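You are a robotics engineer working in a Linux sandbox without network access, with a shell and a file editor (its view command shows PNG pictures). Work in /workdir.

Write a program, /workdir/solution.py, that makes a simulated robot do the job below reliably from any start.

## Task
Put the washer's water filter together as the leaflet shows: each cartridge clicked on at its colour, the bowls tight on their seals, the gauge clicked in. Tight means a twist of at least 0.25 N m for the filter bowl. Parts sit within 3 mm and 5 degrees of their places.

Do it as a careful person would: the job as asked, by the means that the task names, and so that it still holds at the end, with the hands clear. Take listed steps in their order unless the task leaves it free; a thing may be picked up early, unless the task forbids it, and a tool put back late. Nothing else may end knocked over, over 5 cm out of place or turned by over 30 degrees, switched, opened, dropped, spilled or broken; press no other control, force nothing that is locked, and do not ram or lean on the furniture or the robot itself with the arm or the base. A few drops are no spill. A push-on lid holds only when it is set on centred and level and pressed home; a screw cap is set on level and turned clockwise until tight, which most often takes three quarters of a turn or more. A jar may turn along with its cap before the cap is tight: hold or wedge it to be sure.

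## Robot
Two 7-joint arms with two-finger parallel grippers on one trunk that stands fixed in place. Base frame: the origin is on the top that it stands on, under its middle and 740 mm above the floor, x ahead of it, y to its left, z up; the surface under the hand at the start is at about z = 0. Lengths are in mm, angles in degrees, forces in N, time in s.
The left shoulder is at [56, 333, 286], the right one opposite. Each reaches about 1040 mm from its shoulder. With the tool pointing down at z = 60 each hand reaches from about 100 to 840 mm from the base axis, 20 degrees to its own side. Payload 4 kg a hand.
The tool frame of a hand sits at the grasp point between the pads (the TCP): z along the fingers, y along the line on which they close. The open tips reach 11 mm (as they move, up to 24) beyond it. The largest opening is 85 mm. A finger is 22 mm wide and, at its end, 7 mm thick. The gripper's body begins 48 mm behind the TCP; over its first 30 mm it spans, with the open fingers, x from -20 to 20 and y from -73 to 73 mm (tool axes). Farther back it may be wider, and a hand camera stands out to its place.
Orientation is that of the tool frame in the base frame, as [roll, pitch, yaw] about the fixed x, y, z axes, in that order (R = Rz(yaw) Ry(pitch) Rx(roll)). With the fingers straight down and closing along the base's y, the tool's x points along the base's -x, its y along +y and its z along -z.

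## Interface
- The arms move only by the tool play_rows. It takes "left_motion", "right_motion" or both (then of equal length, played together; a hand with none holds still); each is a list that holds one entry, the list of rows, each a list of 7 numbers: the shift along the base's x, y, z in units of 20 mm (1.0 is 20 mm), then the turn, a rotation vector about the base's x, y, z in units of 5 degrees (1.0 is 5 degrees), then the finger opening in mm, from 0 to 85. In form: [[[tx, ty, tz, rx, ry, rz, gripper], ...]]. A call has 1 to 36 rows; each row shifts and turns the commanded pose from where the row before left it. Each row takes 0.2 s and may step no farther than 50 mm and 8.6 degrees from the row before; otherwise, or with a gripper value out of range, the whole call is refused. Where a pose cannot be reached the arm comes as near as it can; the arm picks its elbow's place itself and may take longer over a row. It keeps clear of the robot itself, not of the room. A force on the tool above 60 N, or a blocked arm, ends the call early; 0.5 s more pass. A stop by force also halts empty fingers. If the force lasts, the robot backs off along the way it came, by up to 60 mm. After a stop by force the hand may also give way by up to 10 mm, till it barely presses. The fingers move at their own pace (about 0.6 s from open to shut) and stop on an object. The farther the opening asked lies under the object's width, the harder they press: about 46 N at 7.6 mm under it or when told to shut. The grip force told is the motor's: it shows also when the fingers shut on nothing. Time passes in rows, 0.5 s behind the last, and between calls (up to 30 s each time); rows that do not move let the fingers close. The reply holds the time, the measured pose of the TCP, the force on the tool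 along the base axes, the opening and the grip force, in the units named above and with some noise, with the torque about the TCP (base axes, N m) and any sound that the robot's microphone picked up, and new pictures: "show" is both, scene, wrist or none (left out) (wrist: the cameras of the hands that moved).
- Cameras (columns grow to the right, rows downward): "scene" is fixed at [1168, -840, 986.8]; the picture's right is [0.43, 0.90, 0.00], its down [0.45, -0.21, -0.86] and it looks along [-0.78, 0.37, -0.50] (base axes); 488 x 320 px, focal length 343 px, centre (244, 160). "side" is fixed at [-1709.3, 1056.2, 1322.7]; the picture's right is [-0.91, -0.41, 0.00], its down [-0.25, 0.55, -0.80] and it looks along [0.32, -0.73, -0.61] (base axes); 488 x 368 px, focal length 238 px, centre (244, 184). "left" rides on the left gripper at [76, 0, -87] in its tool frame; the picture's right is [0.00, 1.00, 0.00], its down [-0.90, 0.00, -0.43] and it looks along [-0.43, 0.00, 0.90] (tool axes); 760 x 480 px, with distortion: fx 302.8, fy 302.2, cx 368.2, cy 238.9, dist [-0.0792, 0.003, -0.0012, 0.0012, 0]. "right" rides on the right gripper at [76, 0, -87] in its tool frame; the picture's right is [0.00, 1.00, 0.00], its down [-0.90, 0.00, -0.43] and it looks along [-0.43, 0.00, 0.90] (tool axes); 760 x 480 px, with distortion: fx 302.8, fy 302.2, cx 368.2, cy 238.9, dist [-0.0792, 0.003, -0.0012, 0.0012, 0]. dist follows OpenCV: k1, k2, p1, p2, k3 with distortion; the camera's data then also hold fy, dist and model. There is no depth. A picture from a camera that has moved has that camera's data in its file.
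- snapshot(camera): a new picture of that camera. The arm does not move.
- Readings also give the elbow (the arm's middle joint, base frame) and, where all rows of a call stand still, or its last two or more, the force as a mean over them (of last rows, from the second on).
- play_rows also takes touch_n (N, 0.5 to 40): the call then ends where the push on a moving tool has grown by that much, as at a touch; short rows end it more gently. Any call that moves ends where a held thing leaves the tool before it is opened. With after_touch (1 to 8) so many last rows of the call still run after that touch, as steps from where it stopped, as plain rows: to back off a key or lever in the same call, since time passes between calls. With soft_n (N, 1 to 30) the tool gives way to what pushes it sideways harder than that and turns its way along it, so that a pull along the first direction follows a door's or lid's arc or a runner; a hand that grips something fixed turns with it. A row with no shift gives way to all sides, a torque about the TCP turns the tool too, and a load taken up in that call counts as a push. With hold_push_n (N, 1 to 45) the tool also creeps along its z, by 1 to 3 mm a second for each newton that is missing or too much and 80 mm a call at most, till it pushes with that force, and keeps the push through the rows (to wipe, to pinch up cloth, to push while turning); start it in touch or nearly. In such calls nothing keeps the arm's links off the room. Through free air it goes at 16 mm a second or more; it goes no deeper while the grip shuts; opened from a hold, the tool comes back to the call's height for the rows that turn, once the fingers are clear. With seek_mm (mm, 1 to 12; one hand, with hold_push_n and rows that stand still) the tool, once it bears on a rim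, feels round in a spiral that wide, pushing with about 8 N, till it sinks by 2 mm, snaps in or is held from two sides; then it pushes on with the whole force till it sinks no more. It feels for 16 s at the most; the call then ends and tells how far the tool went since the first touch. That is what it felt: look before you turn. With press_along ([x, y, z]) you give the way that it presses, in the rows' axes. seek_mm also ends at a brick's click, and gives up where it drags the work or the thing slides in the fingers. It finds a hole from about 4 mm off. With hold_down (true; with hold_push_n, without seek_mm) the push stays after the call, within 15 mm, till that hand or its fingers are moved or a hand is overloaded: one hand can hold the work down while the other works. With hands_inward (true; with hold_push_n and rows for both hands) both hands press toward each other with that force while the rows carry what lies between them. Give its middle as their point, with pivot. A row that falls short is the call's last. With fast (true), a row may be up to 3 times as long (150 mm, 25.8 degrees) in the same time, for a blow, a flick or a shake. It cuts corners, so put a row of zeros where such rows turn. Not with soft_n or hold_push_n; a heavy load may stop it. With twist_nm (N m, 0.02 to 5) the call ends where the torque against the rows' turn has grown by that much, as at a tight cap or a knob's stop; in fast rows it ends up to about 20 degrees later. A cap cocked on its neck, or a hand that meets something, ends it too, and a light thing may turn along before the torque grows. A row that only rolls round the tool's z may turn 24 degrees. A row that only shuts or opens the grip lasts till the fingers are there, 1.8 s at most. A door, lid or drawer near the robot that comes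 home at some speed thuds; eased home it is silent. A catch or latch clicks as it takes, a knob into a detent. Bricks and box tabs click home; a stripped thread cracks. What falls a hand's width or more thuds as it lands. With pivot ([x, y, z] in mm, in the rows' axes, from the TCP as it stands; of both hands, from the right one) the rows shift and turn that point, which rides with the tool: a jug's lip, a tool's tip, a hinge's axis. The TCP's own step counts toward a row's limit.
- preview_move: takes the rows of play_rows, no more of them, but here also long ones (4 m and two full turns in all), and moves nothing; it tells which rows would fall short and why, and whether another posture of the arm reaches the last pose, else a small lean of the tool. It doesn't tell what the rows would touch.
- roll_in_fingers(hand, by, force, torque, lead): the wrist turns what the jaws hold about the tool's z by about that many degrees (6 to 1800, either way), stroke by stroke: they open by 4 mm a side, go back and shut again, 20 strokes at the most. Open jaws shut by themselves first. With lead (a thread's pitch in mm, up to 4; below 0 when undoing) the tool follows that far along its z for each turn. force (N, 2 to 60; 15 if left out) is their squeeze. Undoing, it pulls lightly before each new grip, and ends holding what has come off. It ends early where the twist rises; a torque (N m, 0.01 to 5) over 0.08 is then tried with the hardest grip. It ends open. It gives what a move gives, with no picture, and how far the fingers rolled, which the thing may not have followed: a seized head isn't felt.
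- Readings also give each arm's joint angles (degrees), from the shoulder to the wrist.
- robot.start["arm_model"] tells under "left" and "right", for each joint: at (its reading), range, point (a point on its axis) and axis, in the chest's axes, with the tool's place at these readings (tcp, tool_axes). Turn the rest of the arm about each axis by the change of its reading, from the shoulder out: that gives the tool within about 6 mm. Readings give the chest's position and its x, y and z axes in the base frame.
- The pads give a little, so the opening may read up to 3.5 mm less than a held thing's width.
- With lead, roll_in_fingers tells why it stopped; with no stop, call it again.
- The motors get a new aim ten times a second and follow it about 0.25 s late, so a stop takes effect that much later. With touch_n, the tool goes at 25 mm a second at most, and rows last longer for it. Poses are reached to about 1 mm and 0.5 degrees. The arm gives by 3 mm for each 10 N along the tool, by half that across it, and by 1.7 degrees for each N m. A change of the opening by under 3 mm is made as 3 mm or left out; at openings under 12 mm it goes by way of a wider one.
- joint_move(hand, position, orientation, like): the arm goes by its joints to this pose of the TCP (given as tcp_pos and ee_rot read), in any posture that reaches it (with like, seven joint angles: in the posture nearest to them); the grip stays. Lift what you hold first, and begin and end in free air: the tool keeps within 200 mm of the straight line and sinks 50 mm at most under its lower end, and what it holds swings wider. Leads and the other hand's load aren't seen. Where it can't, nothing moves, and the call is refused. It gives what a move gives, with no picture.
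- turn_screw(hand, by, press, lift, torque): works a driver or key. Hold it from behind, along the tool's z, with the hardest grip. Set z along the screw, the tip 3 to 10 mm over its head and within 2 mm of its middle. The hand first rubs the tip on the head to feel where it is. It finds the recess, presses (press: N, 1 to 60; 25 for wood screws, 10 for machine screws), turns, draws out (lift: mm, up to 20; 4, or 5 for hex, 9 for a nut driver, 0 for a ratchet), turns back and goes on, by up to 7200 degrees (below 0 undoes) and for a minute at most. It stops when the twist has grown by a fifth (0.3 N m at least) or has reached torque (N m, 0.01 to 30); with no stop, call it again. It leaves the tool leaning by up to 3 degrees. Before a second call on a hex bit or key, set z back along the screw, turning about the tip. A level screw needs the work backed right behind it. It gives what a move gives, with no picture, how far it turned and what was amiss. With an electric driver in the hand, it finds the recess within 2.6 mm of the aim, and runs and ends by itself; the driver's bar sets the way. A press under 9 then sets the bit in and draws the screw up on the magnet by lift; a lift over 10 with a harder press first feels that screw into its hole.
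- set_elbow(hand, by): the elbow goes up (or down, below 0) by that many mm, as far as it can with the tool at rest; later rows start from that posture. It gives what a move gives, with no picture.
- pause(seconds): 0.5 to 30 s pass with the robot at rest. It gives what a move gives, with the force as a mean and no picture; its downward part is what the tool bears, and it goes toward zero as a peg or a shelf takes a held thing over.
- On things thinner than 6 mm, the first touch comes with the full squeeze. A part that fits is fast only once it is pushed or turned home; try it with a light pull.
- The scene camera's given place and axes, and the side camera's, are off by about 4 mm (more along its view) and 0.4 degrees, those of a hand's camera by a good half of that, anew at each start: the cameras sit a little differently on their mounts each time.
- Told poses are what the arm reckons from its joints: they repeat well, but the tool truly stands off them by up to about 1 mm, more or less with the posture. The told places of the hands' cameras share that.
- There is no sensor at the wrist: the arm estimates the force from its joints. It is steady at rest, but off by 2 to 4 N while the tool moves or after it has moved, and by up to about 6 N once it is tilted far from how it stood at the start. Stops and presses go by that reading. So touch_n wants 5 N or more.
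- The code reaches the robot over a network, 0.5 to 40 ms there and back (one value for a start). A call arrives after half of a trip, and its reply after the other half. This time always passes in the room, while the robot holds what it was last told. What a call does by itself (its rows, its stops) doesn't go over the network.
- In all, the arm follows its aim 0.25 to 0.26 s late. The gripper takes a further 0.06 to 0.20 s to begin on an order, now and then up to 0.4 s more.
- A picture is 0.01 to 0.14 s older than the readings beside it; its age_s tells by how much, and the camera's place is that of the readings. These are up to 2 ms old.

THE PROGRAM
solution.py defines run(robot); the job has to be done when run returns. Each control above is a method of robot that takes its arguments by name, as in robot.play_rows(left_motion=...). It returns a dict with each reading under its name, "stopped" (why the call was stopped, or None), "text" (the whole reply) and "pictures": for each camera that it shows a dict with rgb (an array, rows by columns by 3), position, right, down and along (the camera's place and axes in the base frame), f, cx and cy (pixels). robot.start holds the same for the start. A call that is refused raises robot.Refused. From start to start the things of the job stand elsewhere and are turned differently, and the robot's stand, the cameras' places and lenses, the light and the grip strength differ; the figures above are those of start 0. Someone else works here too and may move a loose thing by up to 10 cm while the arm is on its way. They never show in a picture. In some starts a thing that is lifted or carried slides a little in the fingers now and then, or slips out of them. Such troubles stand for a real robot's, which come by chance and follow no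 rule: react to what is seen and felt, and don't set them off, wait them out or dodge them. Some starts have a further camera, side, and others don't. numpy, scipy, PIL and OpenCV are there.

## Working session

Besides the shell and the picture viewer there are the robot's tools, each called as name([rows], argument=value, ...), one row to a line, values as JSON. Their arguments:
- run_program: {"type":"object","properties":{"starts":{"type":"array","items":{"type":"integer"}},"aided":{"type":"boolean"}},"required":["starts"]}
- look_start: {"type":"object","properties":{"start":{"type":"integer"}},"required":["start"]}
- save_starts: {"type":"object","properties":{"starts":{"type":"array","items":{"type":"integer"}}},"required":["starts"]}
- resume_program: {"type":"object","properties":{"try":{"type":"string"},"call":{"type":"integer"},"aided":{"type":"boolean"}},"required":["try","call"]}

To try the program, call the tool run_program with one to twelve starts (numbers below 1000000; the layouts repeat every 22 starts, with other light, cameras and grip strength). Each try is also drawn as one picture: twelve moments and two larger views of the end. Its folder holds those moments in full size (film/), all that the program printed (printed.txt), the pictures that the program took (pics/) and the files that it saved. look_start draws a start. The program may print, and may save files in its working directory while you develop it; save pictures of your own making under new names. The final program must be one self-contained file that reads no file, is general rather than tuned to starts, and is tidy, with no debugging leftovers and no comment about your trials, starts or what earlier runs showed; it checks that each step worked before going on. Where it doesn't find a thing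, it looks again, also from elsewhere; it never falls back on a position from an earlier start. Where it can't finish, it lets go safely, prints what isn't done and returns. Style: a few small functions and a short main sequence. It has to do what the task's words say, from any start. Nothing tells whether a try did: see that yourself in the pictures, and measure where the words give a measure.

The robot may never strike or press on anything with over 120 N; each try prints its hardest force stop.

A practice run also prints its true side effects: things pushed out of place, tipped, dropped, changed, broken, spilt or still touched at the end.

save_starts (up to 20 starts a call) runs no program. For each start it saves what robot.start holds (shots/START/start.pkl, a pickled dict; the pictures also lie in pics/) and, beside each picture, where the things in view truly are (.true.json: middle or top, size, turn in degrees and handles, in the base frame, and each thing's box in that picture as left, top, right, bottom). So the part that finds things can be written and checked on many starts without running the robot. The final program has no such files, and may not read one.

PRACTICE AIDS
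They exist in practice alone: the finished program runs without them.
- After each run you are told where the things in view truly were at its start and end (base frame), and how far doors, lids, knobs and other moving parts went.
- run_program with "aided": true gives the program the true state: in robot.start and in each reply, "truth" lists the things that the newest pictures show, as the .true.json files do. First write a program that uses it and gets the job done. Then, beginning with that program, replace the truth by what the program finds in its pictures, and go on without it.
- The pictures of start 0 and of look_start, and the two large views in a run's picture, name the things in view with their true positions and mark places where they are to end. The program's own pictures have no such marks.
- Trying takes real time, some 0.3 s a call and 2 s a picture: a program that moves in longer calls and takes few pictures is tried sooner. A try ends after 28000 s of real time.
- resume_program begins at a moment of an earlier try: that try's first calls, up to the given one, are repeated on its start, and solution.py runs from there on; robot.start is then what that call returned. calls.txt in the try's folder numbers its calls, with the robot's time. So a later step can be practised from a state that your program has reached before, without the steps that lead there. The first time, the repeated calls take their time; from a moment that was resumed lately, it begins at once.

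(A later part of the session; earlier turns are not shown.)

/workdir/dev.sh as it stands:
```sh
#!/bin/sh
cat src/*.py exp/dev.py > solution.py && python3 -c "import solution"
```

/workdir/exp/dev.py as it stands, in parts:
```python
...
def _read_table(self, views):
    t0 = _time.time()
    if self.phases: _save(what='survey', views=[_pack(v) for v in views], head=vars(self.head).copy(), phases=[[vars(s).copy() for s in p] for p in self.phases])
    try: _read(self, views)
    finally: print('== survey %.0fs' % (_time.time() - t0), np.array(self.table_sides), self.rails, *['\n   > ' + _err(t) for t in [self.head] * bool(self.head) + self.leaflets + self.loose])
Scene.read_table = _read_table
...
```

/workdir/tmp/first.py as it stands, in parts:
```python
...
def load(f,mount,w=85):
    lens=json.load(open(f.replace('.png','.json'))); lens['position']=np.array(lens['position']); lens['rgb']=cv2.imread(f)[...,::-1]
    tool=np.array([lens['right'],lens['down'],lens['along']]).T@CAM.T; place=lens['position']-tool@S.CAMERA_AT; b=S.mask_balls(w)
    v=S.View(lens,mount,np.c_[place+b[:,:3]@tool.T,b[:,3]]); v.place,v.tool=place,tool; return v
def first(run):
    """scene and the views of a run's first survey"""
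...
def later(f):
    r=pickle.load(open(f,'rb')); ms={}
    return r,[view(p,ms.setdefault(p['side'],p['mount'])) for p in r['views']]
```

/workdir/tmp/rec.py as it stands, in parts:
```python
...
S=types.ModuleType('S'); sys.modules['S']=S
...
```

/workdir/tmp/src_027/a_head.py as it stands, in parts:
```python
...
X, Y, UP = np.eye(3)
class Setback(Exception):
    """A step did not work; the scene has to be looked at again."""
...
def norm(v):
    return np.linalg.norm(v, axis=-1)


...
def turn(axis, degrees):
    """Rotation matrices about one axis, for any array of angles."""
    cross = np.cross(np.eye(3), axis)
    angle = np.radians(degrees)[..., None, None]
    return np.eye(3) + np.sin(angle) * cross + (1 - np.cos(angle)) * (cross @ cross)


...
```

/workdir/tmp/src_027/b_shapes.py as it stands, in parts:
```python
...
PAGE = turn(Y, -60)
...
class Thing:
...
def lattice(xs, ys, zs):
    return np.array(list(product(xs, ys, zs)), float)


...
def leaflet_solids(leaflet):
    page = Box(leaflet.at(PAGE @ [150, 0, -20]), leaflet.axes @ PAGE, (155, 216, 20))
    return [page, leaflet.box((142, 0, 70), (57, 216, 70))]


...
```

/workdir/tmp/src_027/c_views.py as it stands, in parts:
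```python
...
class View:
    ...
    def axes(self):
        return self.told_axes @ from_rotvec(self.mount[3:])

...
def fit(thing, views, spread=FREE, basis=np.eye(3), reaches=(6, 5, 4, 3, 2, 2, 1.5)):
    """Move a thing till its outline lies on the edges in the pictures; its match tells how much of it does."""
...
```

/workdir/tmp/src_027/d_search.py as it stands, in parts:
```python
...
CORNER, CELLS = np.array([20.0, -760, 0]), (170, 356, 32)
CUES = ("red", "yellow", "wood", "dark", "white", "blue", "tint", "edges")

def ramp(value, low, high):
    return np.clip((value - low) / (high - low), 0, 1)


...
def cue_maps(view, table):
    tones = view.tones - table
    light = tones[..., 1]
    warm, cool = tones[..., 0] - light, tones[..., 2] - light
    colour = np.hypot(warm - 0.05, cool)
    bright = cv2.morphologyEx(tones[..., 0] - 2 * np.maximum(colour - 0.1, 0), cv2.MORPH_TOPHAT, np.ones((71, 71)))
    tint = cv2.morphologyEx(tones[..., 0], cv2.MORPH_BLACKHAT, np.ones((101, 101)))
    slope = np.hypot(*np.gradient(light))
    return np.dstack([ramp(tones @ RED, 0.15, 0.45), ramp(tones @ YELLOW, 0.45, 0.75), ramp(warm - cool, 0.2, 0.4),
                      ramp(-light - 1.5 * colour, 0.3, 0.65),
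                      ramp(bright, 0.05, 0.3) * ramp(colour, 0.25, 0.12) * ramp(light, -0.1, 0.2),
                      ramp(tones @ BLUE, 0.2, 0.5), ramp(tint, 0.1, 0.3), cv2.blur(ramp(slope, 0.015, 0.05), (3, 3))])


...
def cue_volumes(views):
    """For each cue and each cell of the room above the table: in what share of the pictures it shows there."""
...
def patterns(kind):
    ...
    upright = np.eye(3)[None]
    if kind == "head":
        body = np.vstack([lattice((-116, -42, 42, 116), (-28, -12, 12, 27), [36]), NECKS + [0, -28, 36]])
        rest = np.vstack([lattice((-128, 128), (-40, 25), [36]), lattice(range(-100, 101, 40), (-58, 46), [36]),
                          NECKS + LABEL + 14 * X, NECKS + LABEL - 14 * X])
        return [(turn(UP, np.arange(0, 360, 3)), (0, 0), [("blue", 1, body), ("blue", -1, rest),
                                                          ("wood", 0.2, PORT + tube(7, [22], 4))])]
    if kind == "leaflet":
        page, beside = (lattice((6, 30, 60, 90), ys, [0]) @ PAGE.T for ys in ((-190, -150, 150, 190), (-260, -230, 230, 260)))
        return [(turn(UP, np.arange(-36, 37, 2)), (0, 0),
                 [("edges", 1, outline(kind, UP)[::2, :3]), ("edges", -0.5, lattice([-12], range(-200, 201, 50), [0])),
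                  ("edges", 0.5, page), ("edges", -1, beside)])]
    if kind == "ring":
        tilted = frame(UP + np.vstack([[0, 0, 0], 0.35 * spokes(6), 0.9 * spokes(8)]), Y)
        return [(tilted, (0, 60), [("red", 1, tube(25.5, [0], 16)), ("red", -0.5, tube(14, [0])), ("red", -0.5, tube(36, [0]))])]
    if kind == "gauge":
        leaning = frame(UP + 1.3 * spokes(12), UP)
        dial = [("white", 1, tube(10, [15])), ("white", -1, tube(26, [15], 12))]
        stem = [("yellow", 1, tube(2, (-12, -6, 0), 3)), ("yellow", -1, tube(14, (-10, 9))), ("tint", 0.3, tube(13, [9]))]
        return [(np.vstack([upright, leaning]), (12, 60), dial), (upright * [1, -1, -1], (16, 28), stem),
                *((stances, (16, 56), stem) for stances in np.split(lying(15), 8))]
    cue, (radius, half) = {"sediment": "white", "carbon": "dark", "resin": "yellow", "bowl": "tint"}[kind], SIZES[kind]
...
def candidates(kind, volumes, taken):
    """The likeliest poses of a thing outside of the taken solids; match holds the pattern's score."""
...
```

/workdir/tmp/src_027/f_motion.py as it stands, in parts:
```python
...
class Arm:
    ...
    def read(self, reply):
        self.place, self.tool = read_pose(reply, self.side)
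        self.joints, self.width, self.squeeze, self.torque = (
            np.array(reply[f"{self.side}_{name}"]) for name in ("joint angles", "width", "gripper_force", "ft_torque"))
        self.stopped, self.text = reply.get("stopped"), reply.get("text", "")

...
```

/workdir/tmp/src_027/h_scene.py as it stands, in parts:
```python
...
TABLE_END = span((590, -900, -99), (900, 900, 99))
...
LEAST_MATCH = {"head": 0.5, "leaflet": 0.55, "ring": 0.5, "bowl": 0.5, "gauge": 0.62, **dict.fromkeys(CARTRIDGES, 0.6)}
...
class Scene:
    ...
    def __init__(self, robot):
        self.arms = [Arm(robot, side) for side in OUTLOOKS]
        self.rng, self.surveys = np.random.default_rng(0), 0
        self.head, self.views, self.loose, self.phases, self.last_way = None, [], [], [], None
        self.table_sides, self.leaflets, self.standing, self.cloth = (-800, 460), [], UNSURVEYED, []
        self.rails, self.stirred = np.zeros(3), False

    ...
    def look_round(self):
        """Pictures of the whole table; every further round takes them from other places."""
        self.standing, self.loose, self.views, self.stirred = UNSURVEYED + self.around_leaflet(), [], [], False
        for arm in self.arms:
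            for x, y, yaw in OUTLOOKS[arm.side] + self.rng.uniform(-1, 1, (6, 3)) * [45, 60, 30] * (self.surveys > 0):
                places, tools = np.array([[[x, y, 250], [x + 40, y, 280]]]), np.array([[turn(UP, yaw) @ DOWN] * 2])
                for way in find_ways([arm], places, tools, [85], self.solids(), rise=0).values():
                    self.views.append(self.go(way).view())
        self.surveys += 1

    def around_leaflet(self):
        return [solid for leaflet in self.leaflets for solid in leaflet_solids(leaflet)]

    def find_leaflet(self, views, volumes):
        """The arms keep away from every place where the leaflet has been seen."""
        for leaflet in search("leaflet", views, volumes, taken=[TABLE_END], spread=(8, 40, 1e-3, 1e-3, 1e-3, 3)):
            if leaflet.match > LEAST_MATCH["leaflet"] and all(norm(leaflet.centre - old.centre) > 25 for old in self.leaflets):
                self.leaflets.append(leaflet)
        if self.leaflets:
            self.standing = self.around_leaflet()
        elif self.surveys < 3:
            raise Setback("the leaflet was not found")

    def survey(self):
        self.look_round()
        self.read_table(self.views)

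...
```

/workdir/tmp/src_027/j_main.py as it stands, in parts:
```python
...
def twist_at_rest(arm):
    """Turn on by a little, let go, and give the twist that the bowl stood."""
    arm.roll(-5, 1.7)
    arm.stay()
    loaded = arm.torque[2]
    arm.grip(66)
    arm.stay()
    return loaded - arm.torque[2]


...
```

View /workdir/tmp/o.png

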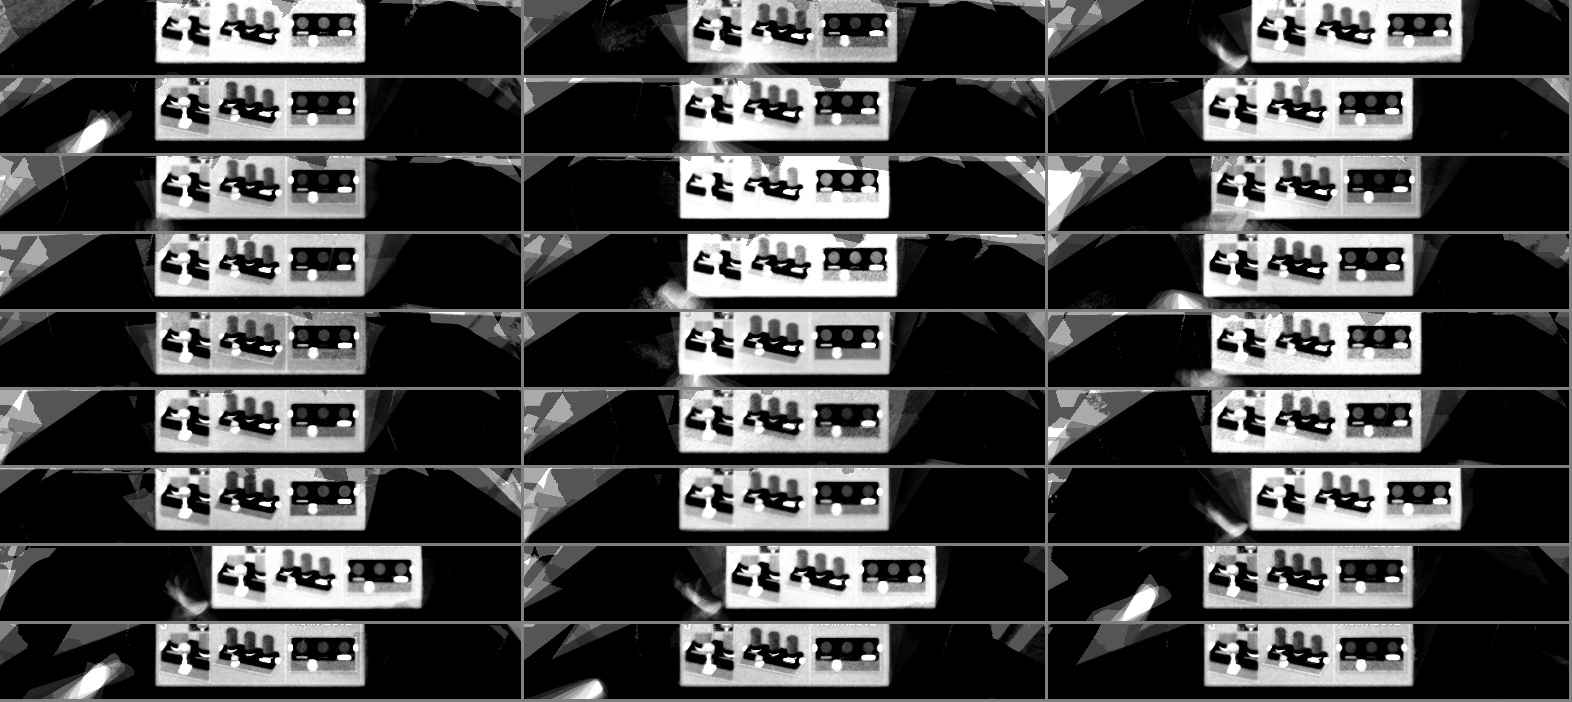

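```bash
cd /workdir && python3 - <<'E'
import re
p='src/d_search.py'; s=open(p).read()
s=s.replace('''CUES = ("red", "yellow", "wood", "dark", "white", "blue", "tint", "edges")''','''CUES = ("red", "yellow", "wood", "dark", "white", "blue", "tint", "edges", "paper")''')
s=s.replace('''cv2.blur(ramp(slope, 0.015, 0.05), (3, 3))])''','''cv2.blur(ramp(slope, 0.015, 0.05), (3, 3)),
                      ramp(warm, 0.02, 0.065) * ramp(warm, 0.22, 0.16)])''')
old=s[s.index('''        page, beside = (lattice((6, 30'''):s.index('''    if kind == "ring":
        tilted''')]
new='''        margins = np.vstack([lattice([10], range(-200, 201, 40), [0]), lattice((35, 60, 85, 110), (-203, 203), [0])])
        beside = lattice((10, 40, 70, 100), (-235, -218, 218, 235), [0])
        return [(turn(UP, np.arange(-36, 37, 2)), (0, 0), [("paper", 1, margins @ PAGE.T), ("paper", -1, beside @ PAGE.T),
                                                          ("paper", -1, lattice([-8], range(-200, 201, 50), [0]))])]
'''
s=s.replace(old,new)
open(p,'w').write(s)
E
cd tmp && cat > w10.py <<'E'
from first import *
cache=pickle.load(open('leaf.pkl','rb'))
for run,(mounts,l) in cache.items():
    if mounts is None: r,views=later(run)
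    else:
        sc,views=first(run)
        for a,m in zip(sc.arms,mounts): a.mount[:]=m
    l=S.Thing(**l); vol=S.cue_volumes(views)
    c=S.candidates('leaflet',vol,[S.TABLE_END])
    f=S.fit(c[0],views,(4,3,1e-3,1e-3,1e-3,1.5))
    yaw=lambda t:np.degrees(np.arctan2(t.axes[1,0],t.axes[0,0]))
    print(run[8:].ljust(34),(c[0].centre-l.centre)[:2],'%.1f'%(yaw(c[0])-yaw(l)),['%.2f@%d'%(t.match,S.norm(t.centre-c[0].centre)) for t in c[:4]],'fit',(f.centre-l.centre)[:2],'%.1f %.2f'%(yaw(f)-yaw(l),f.match),'yaw %.0f'%yaw(f),flush=True)
E
timeout 570 python3 w10.py
```

```text
027_start11                        [3.9 2.6] -0.6 ['0.97@0', '0.43@72', '0.39@108', '0.36@112'] fit [-0.   0.1] -0.0 0.90 yaw 3
027_start12                        [ 4.  -8.8] -1.1 ['0.65@0', '0.38@40', '0.37@60', '0.35@116'] fit [ 0.6 -9.8] -0.0 0.76 yaw 3
027_start13                        [  3.7 -94. ] -1.0 ['0.73@0', '0.51@68', '0.41@116', '0.33@108'] fit [ -1.7 -97. ] -0.1 0.83 yaw -1
027_start14                        [0.8 1.7] -0.4 ['0.89@0', '0.47@80', '0.46@56', '0.41@124'] fit [0. 0.] -0.0 0.92 yaw 0
027_start15                        [1.5 1.4] 0.1 ['0.83@0', '0.41@84', '0.39@48', '0.37@48'] fit [-0.  0.] -0.0 0.91 yaw -0
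024_start23                        [0.4 3.8] 0.2 ['0.88@0', '0.43@84', '0.37@112', '0.36@148'] fit [-0. -0.] 0.0 0.87 yaw -2
024_start28                        [2.4 3.9] -0.9 ['0.82@0', '0.36@112', '0.35@72', '0.33@120'] fit [-0.   0.1] -0.0 0.88 yaw 3
024_start31                        [ 0.9 -2.9] 1.0 ['0.94@0', '0.45@84', '0.42@128', '0.37@44'] fit [-0.  -0.1] -0.0 0.93 yaw 1
024_start32                        [  2.8 -17.2] 0.4 ['0.64@0', '0.34@80', '0.33@104', '0.26@116'] fit [  0.4 -14.9] 0.1 0.88 yaw 2
024_start47                        [ 1.7 -2.3] 1.1 ['0.75@0', '0.42@88', '0.39@52', '0.38@44'] fit [-0. -0.] -0.0 0.94 yaw -3
023_start2                         [  3.5 -15.4] 0.5 ['0.66@0', '0.36@68', '0.33@104', '0.33@44'] fit [  0.9 -15.6] 0.0 0.86 yaw 4
023_start30                        [ 1.5 -1.1] 0.4 ['0.84@0', '0.44@68', '0.41@52', '0.40@96'] fit [0. 0.] 0.0 0.95 yaw 6
023_start5                         [1.8 0.9] -0.8 ['0.82@0', '0.43@72', '0.39@36', '0.37@116'] fit [-0.  0.] 0.0 0.90 yaw 5
023_start7                         [0.3 2. ] -0.3 ['0.81@0', '0.45@80', '0.36@144', '0.36@44'] fit [0.  0.2] -0.0 0.90 yaw -2
021_start26                        [ 2.4 -9.9] -1.4 ['0.79@0', '0.33@112', '0.32@68', '0.31@68'] fit [-0.1 -9.9] -0.0 0.84 yaw -1
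020_start22                        [1.6 4.2] -0.6 ['0.87@0', '0.47@44', '0.43@80', '0.39@116'] fit [0. 0.] -0.0 0.91 yaw -1
018_start25                        [ 2.3 -1.8] 1.2 ['0.80@0', '0.41@88', '0.39@48', '0.37@44'] fit [ 0.  -0.1] 0.0 0.89 yaw -3
018_start3                         [  1.3 -21.1] 1.1 ['0.77@0', '0.44@92', '0.39@44', '0.38@52'] fit [ -0.9 -16.1] 0.1 0.90 yaw -3
018_start9                         [ 0.9 -4. ] 0.9 ['0.85@0', '0.46@88', '0.44@124', '0.41@44'] fit [ 0.  -0.3] -0.0 0.90 yaw 1
017_start0                         [2.3 4.3] -0.6 ['0.94@0', '0.42@44', '0.41@80', '0.37@116'] fit [0. 0.] -0.0 0.89 yaw -1
027_start13/rec_0170_survey.pkl    [ -0.2 -93.1] -1.0 ['0.71@0', '0.51@68', '0.42@112', '0.33@108'] fit [ -1.7 -95.9] -0.1 0.87 yaw -1
027_start13/rec_0282_survey.pkl    [  -0.7 -110.5] -1.0 ['0.77@0', '0.47@68', '0.40@112', '0.34@108'] fit [  -2.1 -113.3] -0.0 0.83 yaw -1
027_start13/rec_0357_survey.pkl    [  3.5 -90.5] -1.0 ['0.73@0', '0.47@68', '0.40@112', '0.35@108'] fit [ -1.7 -93.7] -0.1 0.86 yaw -1
027_start14/rec_0118_survey.pkl    [0.8 1.3] -0.4 ['0.92@0', '0.45@76', '0.43@44', '0.42@124'] fit [0. 0.] 0.0 0.93 yaw 0
027_start14/rec_0176_survey.pkl    [0.9 1.4] -0.5 ['0.92@0', '0.45@60', '0.40@124', '0.37@52'] fit [-0.  0.] -0.0 0.93 yaw 0
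027_start14/rec_0362_survey.pkl    [1.  1.1] -0.5 ['0.88@0', '0.48@72', '0.47@88', '0.45@48'] fit [0. 0.] 0.0 0.93 yaw 1
027_start14/rec_0565_survey.pkl    [0.9 0.3] -0.4 ['0.92@0', '0.46@80', '0.39@120', '0.37@48'] fit [ 0. -0.] 0.0 0.93 yaw 0
```

```bash
cd /workdir && python3 - <<'E'
p='src/h_scene.py'; s=open(p).read()
old=s[s.index('    def around_leaflet(self):'):s.index('    def survey(self):')]
new='''    def find_leaflet(self, views, volumes):
        for guess in candidates("leaflet", volumes, [TABLE_END])[:1]:
            leaflet = fit(guess, views, (4, 3, 1e-3, 1e-3, 1e-3, 1.5))
            if guess.match > 0.45 and leaflet.match > LEAST_MATCH["leaflet"]:
                self.leaflet = leaflet_solids(leaflet)
        if self.leaflet:
            self.standing = self.leaflet
        elif self.surveys < 3:
            raise Setback("the leaflet was not found")

'''
s=s.replace(old,new)
s=s.replace('UNSURVEYED + self.around_leaflet()','UNSURVEYED + self.leaflet').replace('self.table_sides, self.leaflets,','self.table_sides, self.leaflet,')
open(p,'w').write(s)
p='exp/dev.py'; s=open(p).read()
s=s.replace("+ self.leaflets + self.loose])","+ self.loose], '\\n   > leaflet', [b.centre for b in self.leaflet])")
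open(p,'w').write(s)
E
grep -n leaflets src/*.py exp/dev.py tmp/*.py | head; ./dev.sh; python3 tmp/sum.py 027
```

```text
## 027_start11

  t116 ring l c8 o16 t0 
  t182 ring r c4 o16 t0 
  t238 ring r c6 o16 t0 
  Setback: the resin is not where it was 
  t384 ring r c6 o16 t0 
  t473 resin r c20 o46 t25 seekS[0.2,0.3,-14.6] 
  t539 sediment r c12 o46 t35 seek[1.1,2.5,-8.6] snap 
  t616 carbon r c7 o46 t35 
  Setback: the carbon is not where it was 
  t738 carbon l c9 o46 t35 seekS[0.7,-0.2,-15.3] 
  t821 bowl l c8 o68 t45 (m0.21) tw0.35 tw0.28 tw0.63 
  t1019 bowl l c9 o68 t47 tw0.67 
  t1190 bowl r c9 o68 t42 put_down 
  t1249 bowl l c8 o68 t34 (m0.33) tw0.61 
  t1456 gauge l c10 o52 t15 snap 
  The filter is assembled. 
  END t 1527.5
## 027_start12

  t116 ring r c4 o16 t0 
  Setback: the ring slipped out of the fingers nudge_ring 
  t373 ring r c5 o16 t0 
  t432 ring r c4 o16 t0 look_at_ends 
  t499 carbon l c7 o46 t25 seekS[0.5,2.3,-15.4] 
  t567 resin l c80 o39 t40 put_down 
  t606 sediment l c8 o46 t10 (m0.42) seekS[-0.4,3.6,-24.0] HEAD+3@feel_top 
  t689 resin r c14 o46 t25 seekS[0.9,-0.5,-15.0] 
  t769 bowl l c7 o68 t38 seek?[-7.1,7.8,-0.1] HEAD+8@screw_tight tw0.19 tw0.72 
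  t944 bowl r c11 o68 t45 seek?[-4.4,-1.0,-0.2] HEAD+5@screw_tight tw0.68 
  t1121 bowl r c7 o68 t10 (m0.00) seek[0.1,0.0,-0.1] tw0.36 tw0.36 tw0.43 
  t1300 gauge l c4 o52 t15 snap 
  The filter is assembled. 
  END t 1369.6
## 027_start13

  t103 ring r c4 o16 t0 
  t179 ring r c2 o16 t0 
  t213 ring r c4 o16 t0 
  t252 carbon r c9 o46 t45 
  Setback: the carbon slipped out of the fingers 
  t410 resin l c11 o46 t45 REF seek[-1.8,-1.5,-9.7] snap 
  t506 carbon l c18 o46 t60 seek[-1.4,-1.4,-11.3] snap 
  Setback: the sediment was not found 
  Setback: the sediment was not found 
  Setback: the sediment was not found 
  Setback: the sediment was not found 
  Setback: the sediment was not found 
  Setback: the sediment was not found 
  Setback: the sediment was not found 
  Setback: the sediment was not found 
  Not done: sediment, bowl, bowl, bowl, gauge 
  END t 1525.8
## 027_start14

  t99 ring r c5 o16 t0 
  t178 ring r c3 o16 t0 thud 
  Setback: the ring slipped out of the fingers 
  t305 ring r c7 o16 t7 
  Setback: the fingers missed the ring 
  t497 ring r c6 o16 t0 
  t577 ring l c13 o16 t15 look_at_ends 
  t630 sediment r c5 o46 t15 seek[0.5,-0.9,-8.8] snap 
  t699 carbon r c15 o46 t60 seekS[0.3,0.1,-11.9] 
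  t768 resin l c7 o46 t10 
  Setback: the fingers missed the resin 
  t892 resin l c7 o46 t25 seek[0.6,2.0,-9.1] snap 
  t1004 bowl r c5 o68 t15 tw0.34 tw0.33 
  Setback: the bowl did not come tight on its seal tw0.38 tw0.32 tw1.05 
  t1434 bowl r c11 o68 t52 seek?[2.7,-7.0,-0.2] tw0.44 
  t1602 bowl r c7 o68 t30 seek[-0.6,0.6,-3.4] tw0.42 
  t1750 gauge l c7 o52 t15 seekS[0.7,-1.0,-9.8] 
  The filter is assembled. 
  END t 1816.7
## 027_start15

  t103 ring r c4 o16 t0 
  t175 ring r c3 o16 t0 
  t207 ring r c5 o16 t0 thud 
  Setback: the ring slipped out of the fingers 
  t331 ring r c6 o16 t13 look_at_ends 
  t421 carbon r c9 o46 t29 seek[3.3,-0.9,-16.4] snap 
  t499 sediment l c12 o46 t35 
  Setback: something is in the way to the sediment 
  t634 sediment l c28 o46 t45 seek[1.0,1.8,-15.2] HEAD+3@feel_top snap 
  t733 resin r c33 o39 t10 (m0.45) seek[-0.5,-1.2,-9.5] snap 
  t804 bowl r c11 o68 t38 (m0.16) tw0.61 
  t955 bowl r c12 o68 t38 (m0.08) tw0.59 
  t1149 bowl r c11 o68 t43 put_down 
  t1200 bowl r c6 o68 t24 (m0.54) seek[1.1,-2.4,-1.5] tw0.34 tw0.61 
  t1382 gauge l c6 o52 t15 snap 
  The filter is assembled. 
  END t 1451.1
```

```bash
cd /workdir && f=runs/027_start14/printed.txt; n=$(grep -n "== screw_tight" $f | head -1 | cut -d: -f1); m=$(grep -n "did not come tight" $f | head -1 | cut -d: -f1); sed -n "$((n-8)),${m}p" $f | grep -E "hold|twist|Setback|o[45][0-9] |==|touc" | cut -c1-200 | head -70
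```

```text
  #433 rows[0.5, 0.2, -13.8]r0o0 touc7 r t1042 p[164.8, 90.2, 122.5] F[-0.5, -1.0, 0.9] Tz0.22 w54.0/47.8  
  #434 rows[0.0, 0.0, 0.0]r0o0 hold8 r t1045 p[164.2, 90.7, 117.4] F[-0.3, -2.6, 8.4] Tz0.17 w54.0/47.5  
== screw_tight t1048 bowl
  #440 rows[-0.3, -0.6, -70.1]r0o66 touc12 r t1056 p[164.6, 89.6, 175.2] F[0.6, 0.4, -0.2] Tz0.18 w66.7/0.0  
  #442 rows[-0.5, 0.0, -40.2]r0o66 touc7 r t1059 p[163.5, 90.9, 133.9] F[2.1, -0.1, -0.6] Tz0.07 w66.7/0.1  
  #445 rows[0.0, 0.0, 0.0]r0o50 r t1064 p[164.7, 90.5, 135.3] F[2.2, 0.1, 0.8] Tz0.0 w54.0/22.7  
  #446 rows[0.0, 0.0, 0.0]r270o50 hold8 twis0.35 r t1074 p[164.8, 90.5, 132.9] F[1.4, -4.5, 10.0] Tz0.04 w54.0/22.8  
  #447 rows[0.0, 0.0, 0.0]r5o50 r t1075 p[164.8, 90.5, 132.8] F[0.6, -2.6, 8.9] Tz-0.06 w54.0/22.3  
  #448 rows[0.0, 0.0, 0.0]r0o50 r t1076 p[164.8, 90.5, 132.8] F[0.6, -2.6, 9.1] Tz-0.06 w54.0/22.4  
   > twist 0.03 []
  #453 rows[0.0, 0.0, 0.0]r0o50 r t1085 p[164.4, 90.5, 132.8] F[0.3, 0.6, -2.0] Tz-0.12 w54.5/22.9  
  #454 rows[0.0, 0.0, 0.0]r270o50 hold8 twis0.35 r t1095 p[164.9, 90.5, 131.3] F[-0.9, -1.2, -0.4] Tz0.29 w54.5/23.4   the torque grew by the amount asked; the commanded pose is 
  #455 rows[0.0, 0.0, 0.0]r5o50 r t1096 p[164.9, 90.5, 131.3] F[-0.2, 0.1, -1.8] Tz0.23 w54.5/22.7  
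  #456 rows[0.0, 0.0, 0.0]r0o50 r t1097 p[164.9, 90.5, 131.3] F[-0.3, 0.1, -1.8] Tz0.23 w54.5/22.6  
   > twist -0.01 []
  #462 rows[0.0, 0.0, 0.0]r0o49 r t1106 p[164.6, 90.4, 131.1] F[0.2, 0.0, -1.6] Tz-0.02 w54.5/36.6  
  #463 rows[0.0, 0.0, 0.0]r270o49 hold8 twis0.35 r t1117 p[164.7, 90.8, 129.1] F[-0.5, -0.2, 6.6] Tz0.14 w54.5/36.3  
  #464 rows[0.0, 0.0, 0.0]r5o49 r t1118 p[164.7, 90.8, 129.1] F[0.5, -0.6, 7.2] Tz0.0 w54.5/35.7  
  #465 rows[0.0, 0.0, 0.0]r0o49 r t1119 p[164.7, 90.8, 129.1] F[0.4, -0.7, 7.2] Tz-0.01 w54.5/36.1  
   > twist 0.03 []
  #471 rows[0.0, 0.0, 0.0]r0o49 r t1130 p[164.6, 90.4, 129.2] F[1.0, -0.8, -2.3] Tz0.02 w54.5/28.7  
  #472 rows[0.0, 0.0, 0.0]r270o49 hold8 twis0.35 r t1139 p[164.6, 90.9, 126.9] F[-0.4, -2.9, 7.0] Tz0.15 w54.5/29.1  
  #473 rows[0.0, 0.0, 0.0]r5o49 r t1140 p[164.6, 90.9, 126.9] F[1.3, -3.1, 7.6] Tz0.07 w54.5/29.4  
  #474 rows[0.0, 0.0, 0.0]r0o49 r t1141 p[164.6, 90.9, 126.9] F[1.2, -3.3, 8.1] Tz0.13 w54.5/29.3  
   > twist 0.05 []
  #479 rows[0.0, 0.0, 0.0]r0o49 r t1150 p[164.4, 90.3, 127.2] F[-0.5, -1.1, -2.6] Tz0.14 w54.0/29.1  
  #480 rows[0.0, 0.0, 0.0]r270o49 hold8 twis0.35 r t1152 p[165.0, 90.4, 125.9] F[-0.1, 0.7, -0.9] Tz-0.35 w54.0/42.4   the torque grew by the amount asked; the commanded pose is 
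  #481 rows[0.0, 0.0, 0.0]r5o49 r t1154 p[163.8, 90.9, 125.7] F[0.3, 3.4, -0.9] Tz0.85 w54.5/29.2  
  #482 rows[0.0, 0.0, 0.0]r0o49 r t1154 p[163.9, 90.9, 125.8] F[-2.2, 3.3, -0.8] Tz0.42 w54.5/29.9  
   > twist 0.34 []
  #488 rows[0.0, 0.0, 0.0]r0o48 r t1161 p[164.2, 90.3, 127.7] F[-0.6, -4.8, 3.0] Tz-0.23 w54.5/46.8  
  #489 rows[0.0, 0.0, 0.0]r270o48 hold8 twis0.35 r t1162 p[164.9, 90.5, 127.4] F[0.4, 2.1, -0.1] Tz0.11 w54.0/44.2   the torque grew by the amount asked; the commanded pose is 
  #490 rows[0.0, 0.0, 0.0]r5o48 r t1163 p[164.3, 89.9, 127.3] F[1.5, -0.4, 0.1] Tz0.7 w54.0/45.3  
  #491 rows[0.0, 0.0, 0.0]r0o48 r t1164 p[164.3, 89.8, 127.2] F[2.3, -2.0, 1.5] Tz0.39 w54.0/45.5  
   > twist 0.33 []
  #496 rows[0.0, 0.0, 0.0]r0o46 r t1169 p[165.0, 90.3, 127.6] F[3.0, -1.0, -0.1] Tz0.03 w54.5/46.8  
  #497 rows[0.0, 0.0, 0.0]r270o46 hold8 twis0.35 r t1170 p[164.8, 90.2, 127.2] F[0.7, -0.9, 0.1] Tz-0.58 w54.0/46.5   the torque grew by the amount asked; the commanded pose is 
  #498 rows[0.0, 0.0, 0.0]r5o46 r t1171 p[164.0, 89.6, 127.0] F[1.0, 1.5, -1.8] Tz0.59 w54.0/45.7  
  #499 rows[0.0, 0.0, 0.0]r0o46 r t1172 p[164.0, 89.6, 126.9] F[-0.3, 2.4, -0.6] Tz0.0 w54.0/45.9  
   > twist 0.00 []
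  #506 rows[0.0, 0.0, 0.0]r0o44 r t1178 p[164.5, 90.1, 126.8] F[2.7, -2.5, 1.4] Tz-0.43 w54.5/39.9  
  #507 rows[0.0, 0.0, 0.0]r270o44 hold8 twis0.35 r t1179 p[164.9, 90.2, 126.5] F[0.0, 1.2, -2.5] Tz0.05 w54.0/38.2   the torque grew by the amount asked; the commanded pose is 
  #508 rows[0.0, 0.0, 0.0]r5o44 r t1180 p[164.9, 90.2, 126.4] F[2.0, 0.3, -2.3] Tz0.55 w54.0/47.1  
  #509 rows[0.0, 0.0, 0.0]r0o44 r t1181 p[164.9, 90.2, 126.3] F[2.4, -1.7, -1.7] Tz0.07 w54.0/46.8  
   > twist 0.04 []
  #514 rows[0.0, 0.0, 0.0]r0o43 r t1186 p[164.2, 89.9, 126.9] F[2.6, -4.3, -1.9] Tz-0.22 w54.0/45.0  
  #515 rows[0.0, 0.0, 0.0]r270o43 hold8 twis0.35 r t1186 p[164.7, 90.0, 126.1] F[1.4, -1.9, -2.2] Tz0.17 w54.0/43.0   the torque grew by the amount asked; the commanded pose is 
  #516 rows[0.0, 0.0, 0.0]r5o43 r t1188 p[164.6, 89.9, 126.1] F[3.2, -3.6, -1.1] Tz0.32 w54.0/43.2  
  #517 rows[0.0, 0.0, 0.0]r0o43 r t1188 p[164.4, 89.9, 126.2] F[2.9, -3.8, -0.5] Tz-0.03 w54.0/42.5  
   > twist -0.06 []
== feel_top t1193 bowl
  #524 rows[-0.7, -0.8, -70.2]r0o0 touc12 r t1200 p[163.8, 90.0, 193.5] F[0.5, 0.7, 0.1] Tz0.06 w0.0/39.1  
  #525 rows[0.1, -0.4, -45.4]r0o0 touc7 r t1202 p[164.1, 90.0, 153.9] F[0.6, 0.5, 0.4] Tz0.17 w0.0/38.8   the force on the tool changed by as much as was asked; the 
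Setback: the bowl did not come tight on its seal
```

```bash
cd /workdir && f=runs/027_start14/printed.txt; for k in "missed the ring" "missed the resin"; do m=$(grep -n "$k" $f | head -1 | cut -d: -f1); sed -n "$((m-22)),$((m+3))p" $f | cut -c1-190; echo; done; grep -A14 "== survey" $f | grep -E "survey|ring|resin" | cut -c1-150
```

```text
   > bowl m0.76 at[ 360.9 -336.9   53.6] tilt0.0 
   > bowl m0.76 at[ 277.6 -371.2   53.2] tilt0.0 
   > gauge m0.79 at[ 255.4 -299.1   24. ] tilt0.0
== pick_up t305 ring right cost7 open16 tilt7 place[175.7 176.   25. ]
  #119 jm l t338 p[231.7, 475.7, 188.6] F[1.2, 1.4, -0.6] Tz-0.02 w85.2/0.1 q[8, 57, 73, 104, -19, 97, -94] dq0 
  #120 jm l t340 p[193.8, 412.9, 172.0] F[0.0, 5.2, -0.2] Tz0.49 w85.2/0.1 q[-11, 53, 30, 107, -8, 97, -98] dq1 
  #121 jm l t343 p[183.7, 383.4, 192.0] F[0.3, 3.3, 0.0] Tz0.23 w85.2/0.1 q[-32, 48, -15, 110, 4, 96, -104] dq0 
  #122 jm l t345 p[257.2, 458.2, 153.4] F[0.1, 1.3, 0.2] Tz0.13 w85.2/0.0 q[-55, 46, -48, 105, 24, 88, -101] dq4 
  #123 jm l t348 p[387.3, 553.0, 229.9] F[-1.5, 0.5, -1.6] Tz-0.14 w85.2/0.2 q[-83, 45, -86, 100, 45, 80, -102] dq4 
  #124 rows[0.0, 0.0, 0.0]r0o16 r t349 p[360.3, -464.4, 279.9] F[-1.0, 2.2, -2.4] Tz0.0 w16.3/0.0  
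  #125 jm r t352 p[447.8, -250.4, 359.2] F[0.0, 0.1, -1.2] Tz-0.08 w16.3/0.1 q[86, 5, 70, 97, 9, 70, 17] dq4 
  #126 jm r t354 p[389.5, 12.6, 284.4] F[-0.3, 0.8, -1.0] Tz0.08 w16.3/0.1 q[80, 23, 33, 87, 5, 68, 23] dq2 
  #127 jm r t356 p[184.0, 178.1, 134.4] F[2.2, 0.1, -0.5] Tz-0.06 w16.3/0.0 q[75, 43, -1, 77, -1, 68, 30] dq1 
  #128 snap right
   > find_again ring m0.98 at[150.5 166.4   5.2] tilt6.8 moved [ 0.6 -0.7  0. ]
  #129 rows[-3.1, -1.6, -49.6]r0o16 touc12 r t359 p[181.0, 176.9, 85.0] F[-0.6, 0.1, -0.7] Tz0.04 w16.3/0.1  
  #130 snap right
   > find_again ring m1.00 at[150.3 166.4   5.2] tilt6.8 moved [-0.3  0.   0. ]
  #131 rows[-1.1, -0.6, -10.2]r0o16 touc12 r t360 p[179.9, 176.1, 75.0] F[1.8, 1.6, -0.5] Tz0.15 w16.3/0.1  
  #132 rows[-3.9, -0.8, -50.0]r0o16 touc5 r t363 p[175.7, 174.7, 26.3] F[0.3, 0.9, 0.2] Tz0.07 w16.3/0.0   the force on the tool changed by as much as was asked; the 
  #133 rows[0.0, 0.0, 0.8]r0o16 r t363 p[175.5, 174.7, 27.1] F[1.1, 0.5, -0.8] Tz0.02 w16.3/0.1  
  #134 rows[0.0, 0.0, 0.0]r0o0 r t365 p[175.4, 175.1, 28.3] F[-1.1, 1.3, 2.1] Tz-0.03 w0.0/38.1  
Setback: the fingers missed the ring
== clear_hands t365
  #135 rows[8.2, 2.2, 106.1]r0o0 r t366 p[184.3, 177.0, 133.3] F[-0.5, -0.1, -2.5] Tz0.0 w0.0/38.7  
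  #136 jm r t369 p[438.8, -95.0, 220.1] F[0.2, 0.2, -0.8] Tz-0.06 w0.0/38.7 q[59, 29, 33, 90, -7, 70, 29] dq1 

  #304 snap right
   > measure_head head m0.96 at[230.5  29.7  30. ] tilt0.0 moved [ 0.4  0.  -0. ]
  #305 rows[0.6, -0.3, -70.2]r0o0 touc12 r t761 p[242.3, 56.8, 177.9] F[0.6, -0.6, 0.9] Tz0.0 w0.0/28.1  
  #306 rows[-0.0, -0.1, -45.8]r0o0 touc7 r t764 p[242.2, 57.1, 138.1] F[0.2, -2.9, -0.1] Tz0.12 w0.0/27.5   the force on the tool changed by as much as was asked; the 
  #307 rows[0.0, 0.0, 0.0]r0o0 hold45 r t766 p[242.0, 57.3, 137.9] F[-2.9, -12.9, 45.4] Tz0.12 w0.0/37.7  
  #308 rows[0.0, 0.0, 110.4]r0o0 r t768 p[242.5, 56.6, 228.1] F[0.7, -0.8, -2.3] Tz-0.05 w0.0/28.5  
  #309 rows[-0.5, 0.7, 20.2]r0o0 r t768 p[242.1, 57.6, 249.2] F[0.0, -0.6, -1.1] Tz-0.15 w0.0/28.3  
== pick_up t768 resin left cost7 open46 tilt10 place[460.2 341.2  29.2]
  #310 jm r t774 p[430.1, -131.1, 232.5] F[-0.1, 0.8, -1.0] Tz0.03 w0.0/28.2 q[-9, 31, -57, 95, 27, 70, -84] dq1 
  #311 jm r t776 p[473.1, -397.2, 224.2] F[0.9, 0.7, -0.7] Tz0.11 w0.0/28.2 q[-38, 25, -40, 98, 17, 64, -97] dq3 
  #312 rows[0.0, 0.0, 0.0]r0o46 l t777 p[389.1, 622.0, 229.7] F[-0.3, 0.8, -2.1] Tz0.0 w46.3/0.0  
  #313 jm l t782 p[446.1, 483.0, 181.2] F[-1.0, 1.6, 1.7] Tz0.15 w46.3/0.0 q[-62, 57, -86, 96, 55, 89, 76] dq1 
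  #314 jm l t787 p[460.1, 340.8, 138.6] F[-1.0, 2.7, 0.9] Tz0.08 w46.3/0.0 q[-39, 68, -92, 100, 64, 97, 154] dq1 
  #315 snap left
   > find_again resin m1.00 at[440.3 355.6  15.4] tilt90.0 moved [0.3 0.6 0. ]
   > find_again resin m1.00 at[440.3 355.6  15.4] tilt90.0 moved [0.3 0.6 0. ]
  #316 rows[0.4, 1.0, -49.4]r0o46 touc12 l t789 p[460.4, 341.8, 89.4] F[0.7, 0.3, 1.2] Tz0.13 w46.3/0.1  
  #317 snap left
   > find_again resin m1.00 at[440.6 355.4  15.4] tilt90.0 moved [ 0.3 -0.2  0. ]
  #318 rows[0.3, -0.3, -10.2]r0o46 touc12 l t790 p[460.8, 341.9, 79.9] F[0.4, 1.0, 2.5] Tz0.16 w46.3/0.1  
  #319 rows[-0.1, -0.4, -50.7]r0o46 touc7 l t793 p[461.1, 342.1, 28.5] F[0.7, 1.5, 0.4] Tz0.14 w46.3/0.0  
  #320 rows[0.0, 0.0, 0.0]r0o0 l t794 p[461.1, 342.1, 28.6] F[0.8, 1.5, 0.4] Tz0.12 w0.0/37.7  
Setback: the fingers missed the resin
== clear_hands t794
  #321 rows[0.0, 0.0, 110.0]r0o0 l t796 p[461.1, 341.8, 139.3] F[0.4, 0.1, -1.2] Tz-0.08 w0.0/37.4  
  #322 rows[0.0, 0.0, 0.0]r0o85 l t797 p[460.8, 342.0, 138.3] F[0.5, 0.8, -1.1] Tz-0.08 w84.7/0.0  

== survey 117s [-580.  612.] [ 0.  1. -0.] 
   > ring m1.00 at[234.7 313.4  18.7] tilt0.0 
   > ring m0.99 at[235.6 385.4  18.6] tilt0.0 
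   > ring m1.00 at[233.8 241.3  18.7] tilt0.0 
   > resin m0.98 at[440.  354.6  15.8] tilt90.0 
== pick_up t99 ring right cost5 open16 tilt0 place[246.6 219.2  40.7]
== survey 46s [-580.  612.] [ 0.  1. -0.] 
   > ring m1.00 at[235.4 385.4  18.3] tilt0.0 
   > ring m0.91 at[149.9 167.1   5.2] tilt6.8 
   > resin m1.00 at[439.8 354.7  15.6] tilt90.0 
== pick_up t305 ring right cost7 open16 tilt7 place[175.7 176.   25. ]
== survey 49s [-580.  612.] [ 0.  1. -0.] 
   > ring m1.00 at[235.5 385.8  18.1] tilt0.0 
   > ring m0.79 at[153.2 171.4   1.1] tilt0.0 
   > resin m0.98 at[440.1 355.   15.4] tilt90.0 
== pick_up t497 ring right cost6 open16 tilt0 place[153.2 196.9  23.1]
== survey 42s [-580.  612.] [ 0.  1. -0.] 
   > resin m0.99 at[407.6 404.5  15.4] tilt90.0 
   > vote resin -0.15
== pick_up t892 resin left cost7 open46 tilt25 place[417.5 394.7  28.1]
   > find_again resin m1.00 at[407.9 405.   15.4] tilt90.0 moved [0.2 0.5 0. ]
== survey 36s [-580.  612.] [ 0.  1. -0.] 
```

```bash
cd /workdir && sed -i 's/arm.roll(-5, 1.7)/arm.roll(-8, 1.7)/' src/j_main.py && grep -n "roll(-8" src/j_main.py && ./dev.sh
```

```text
219:    arm.roll(-8, 1.7)
```

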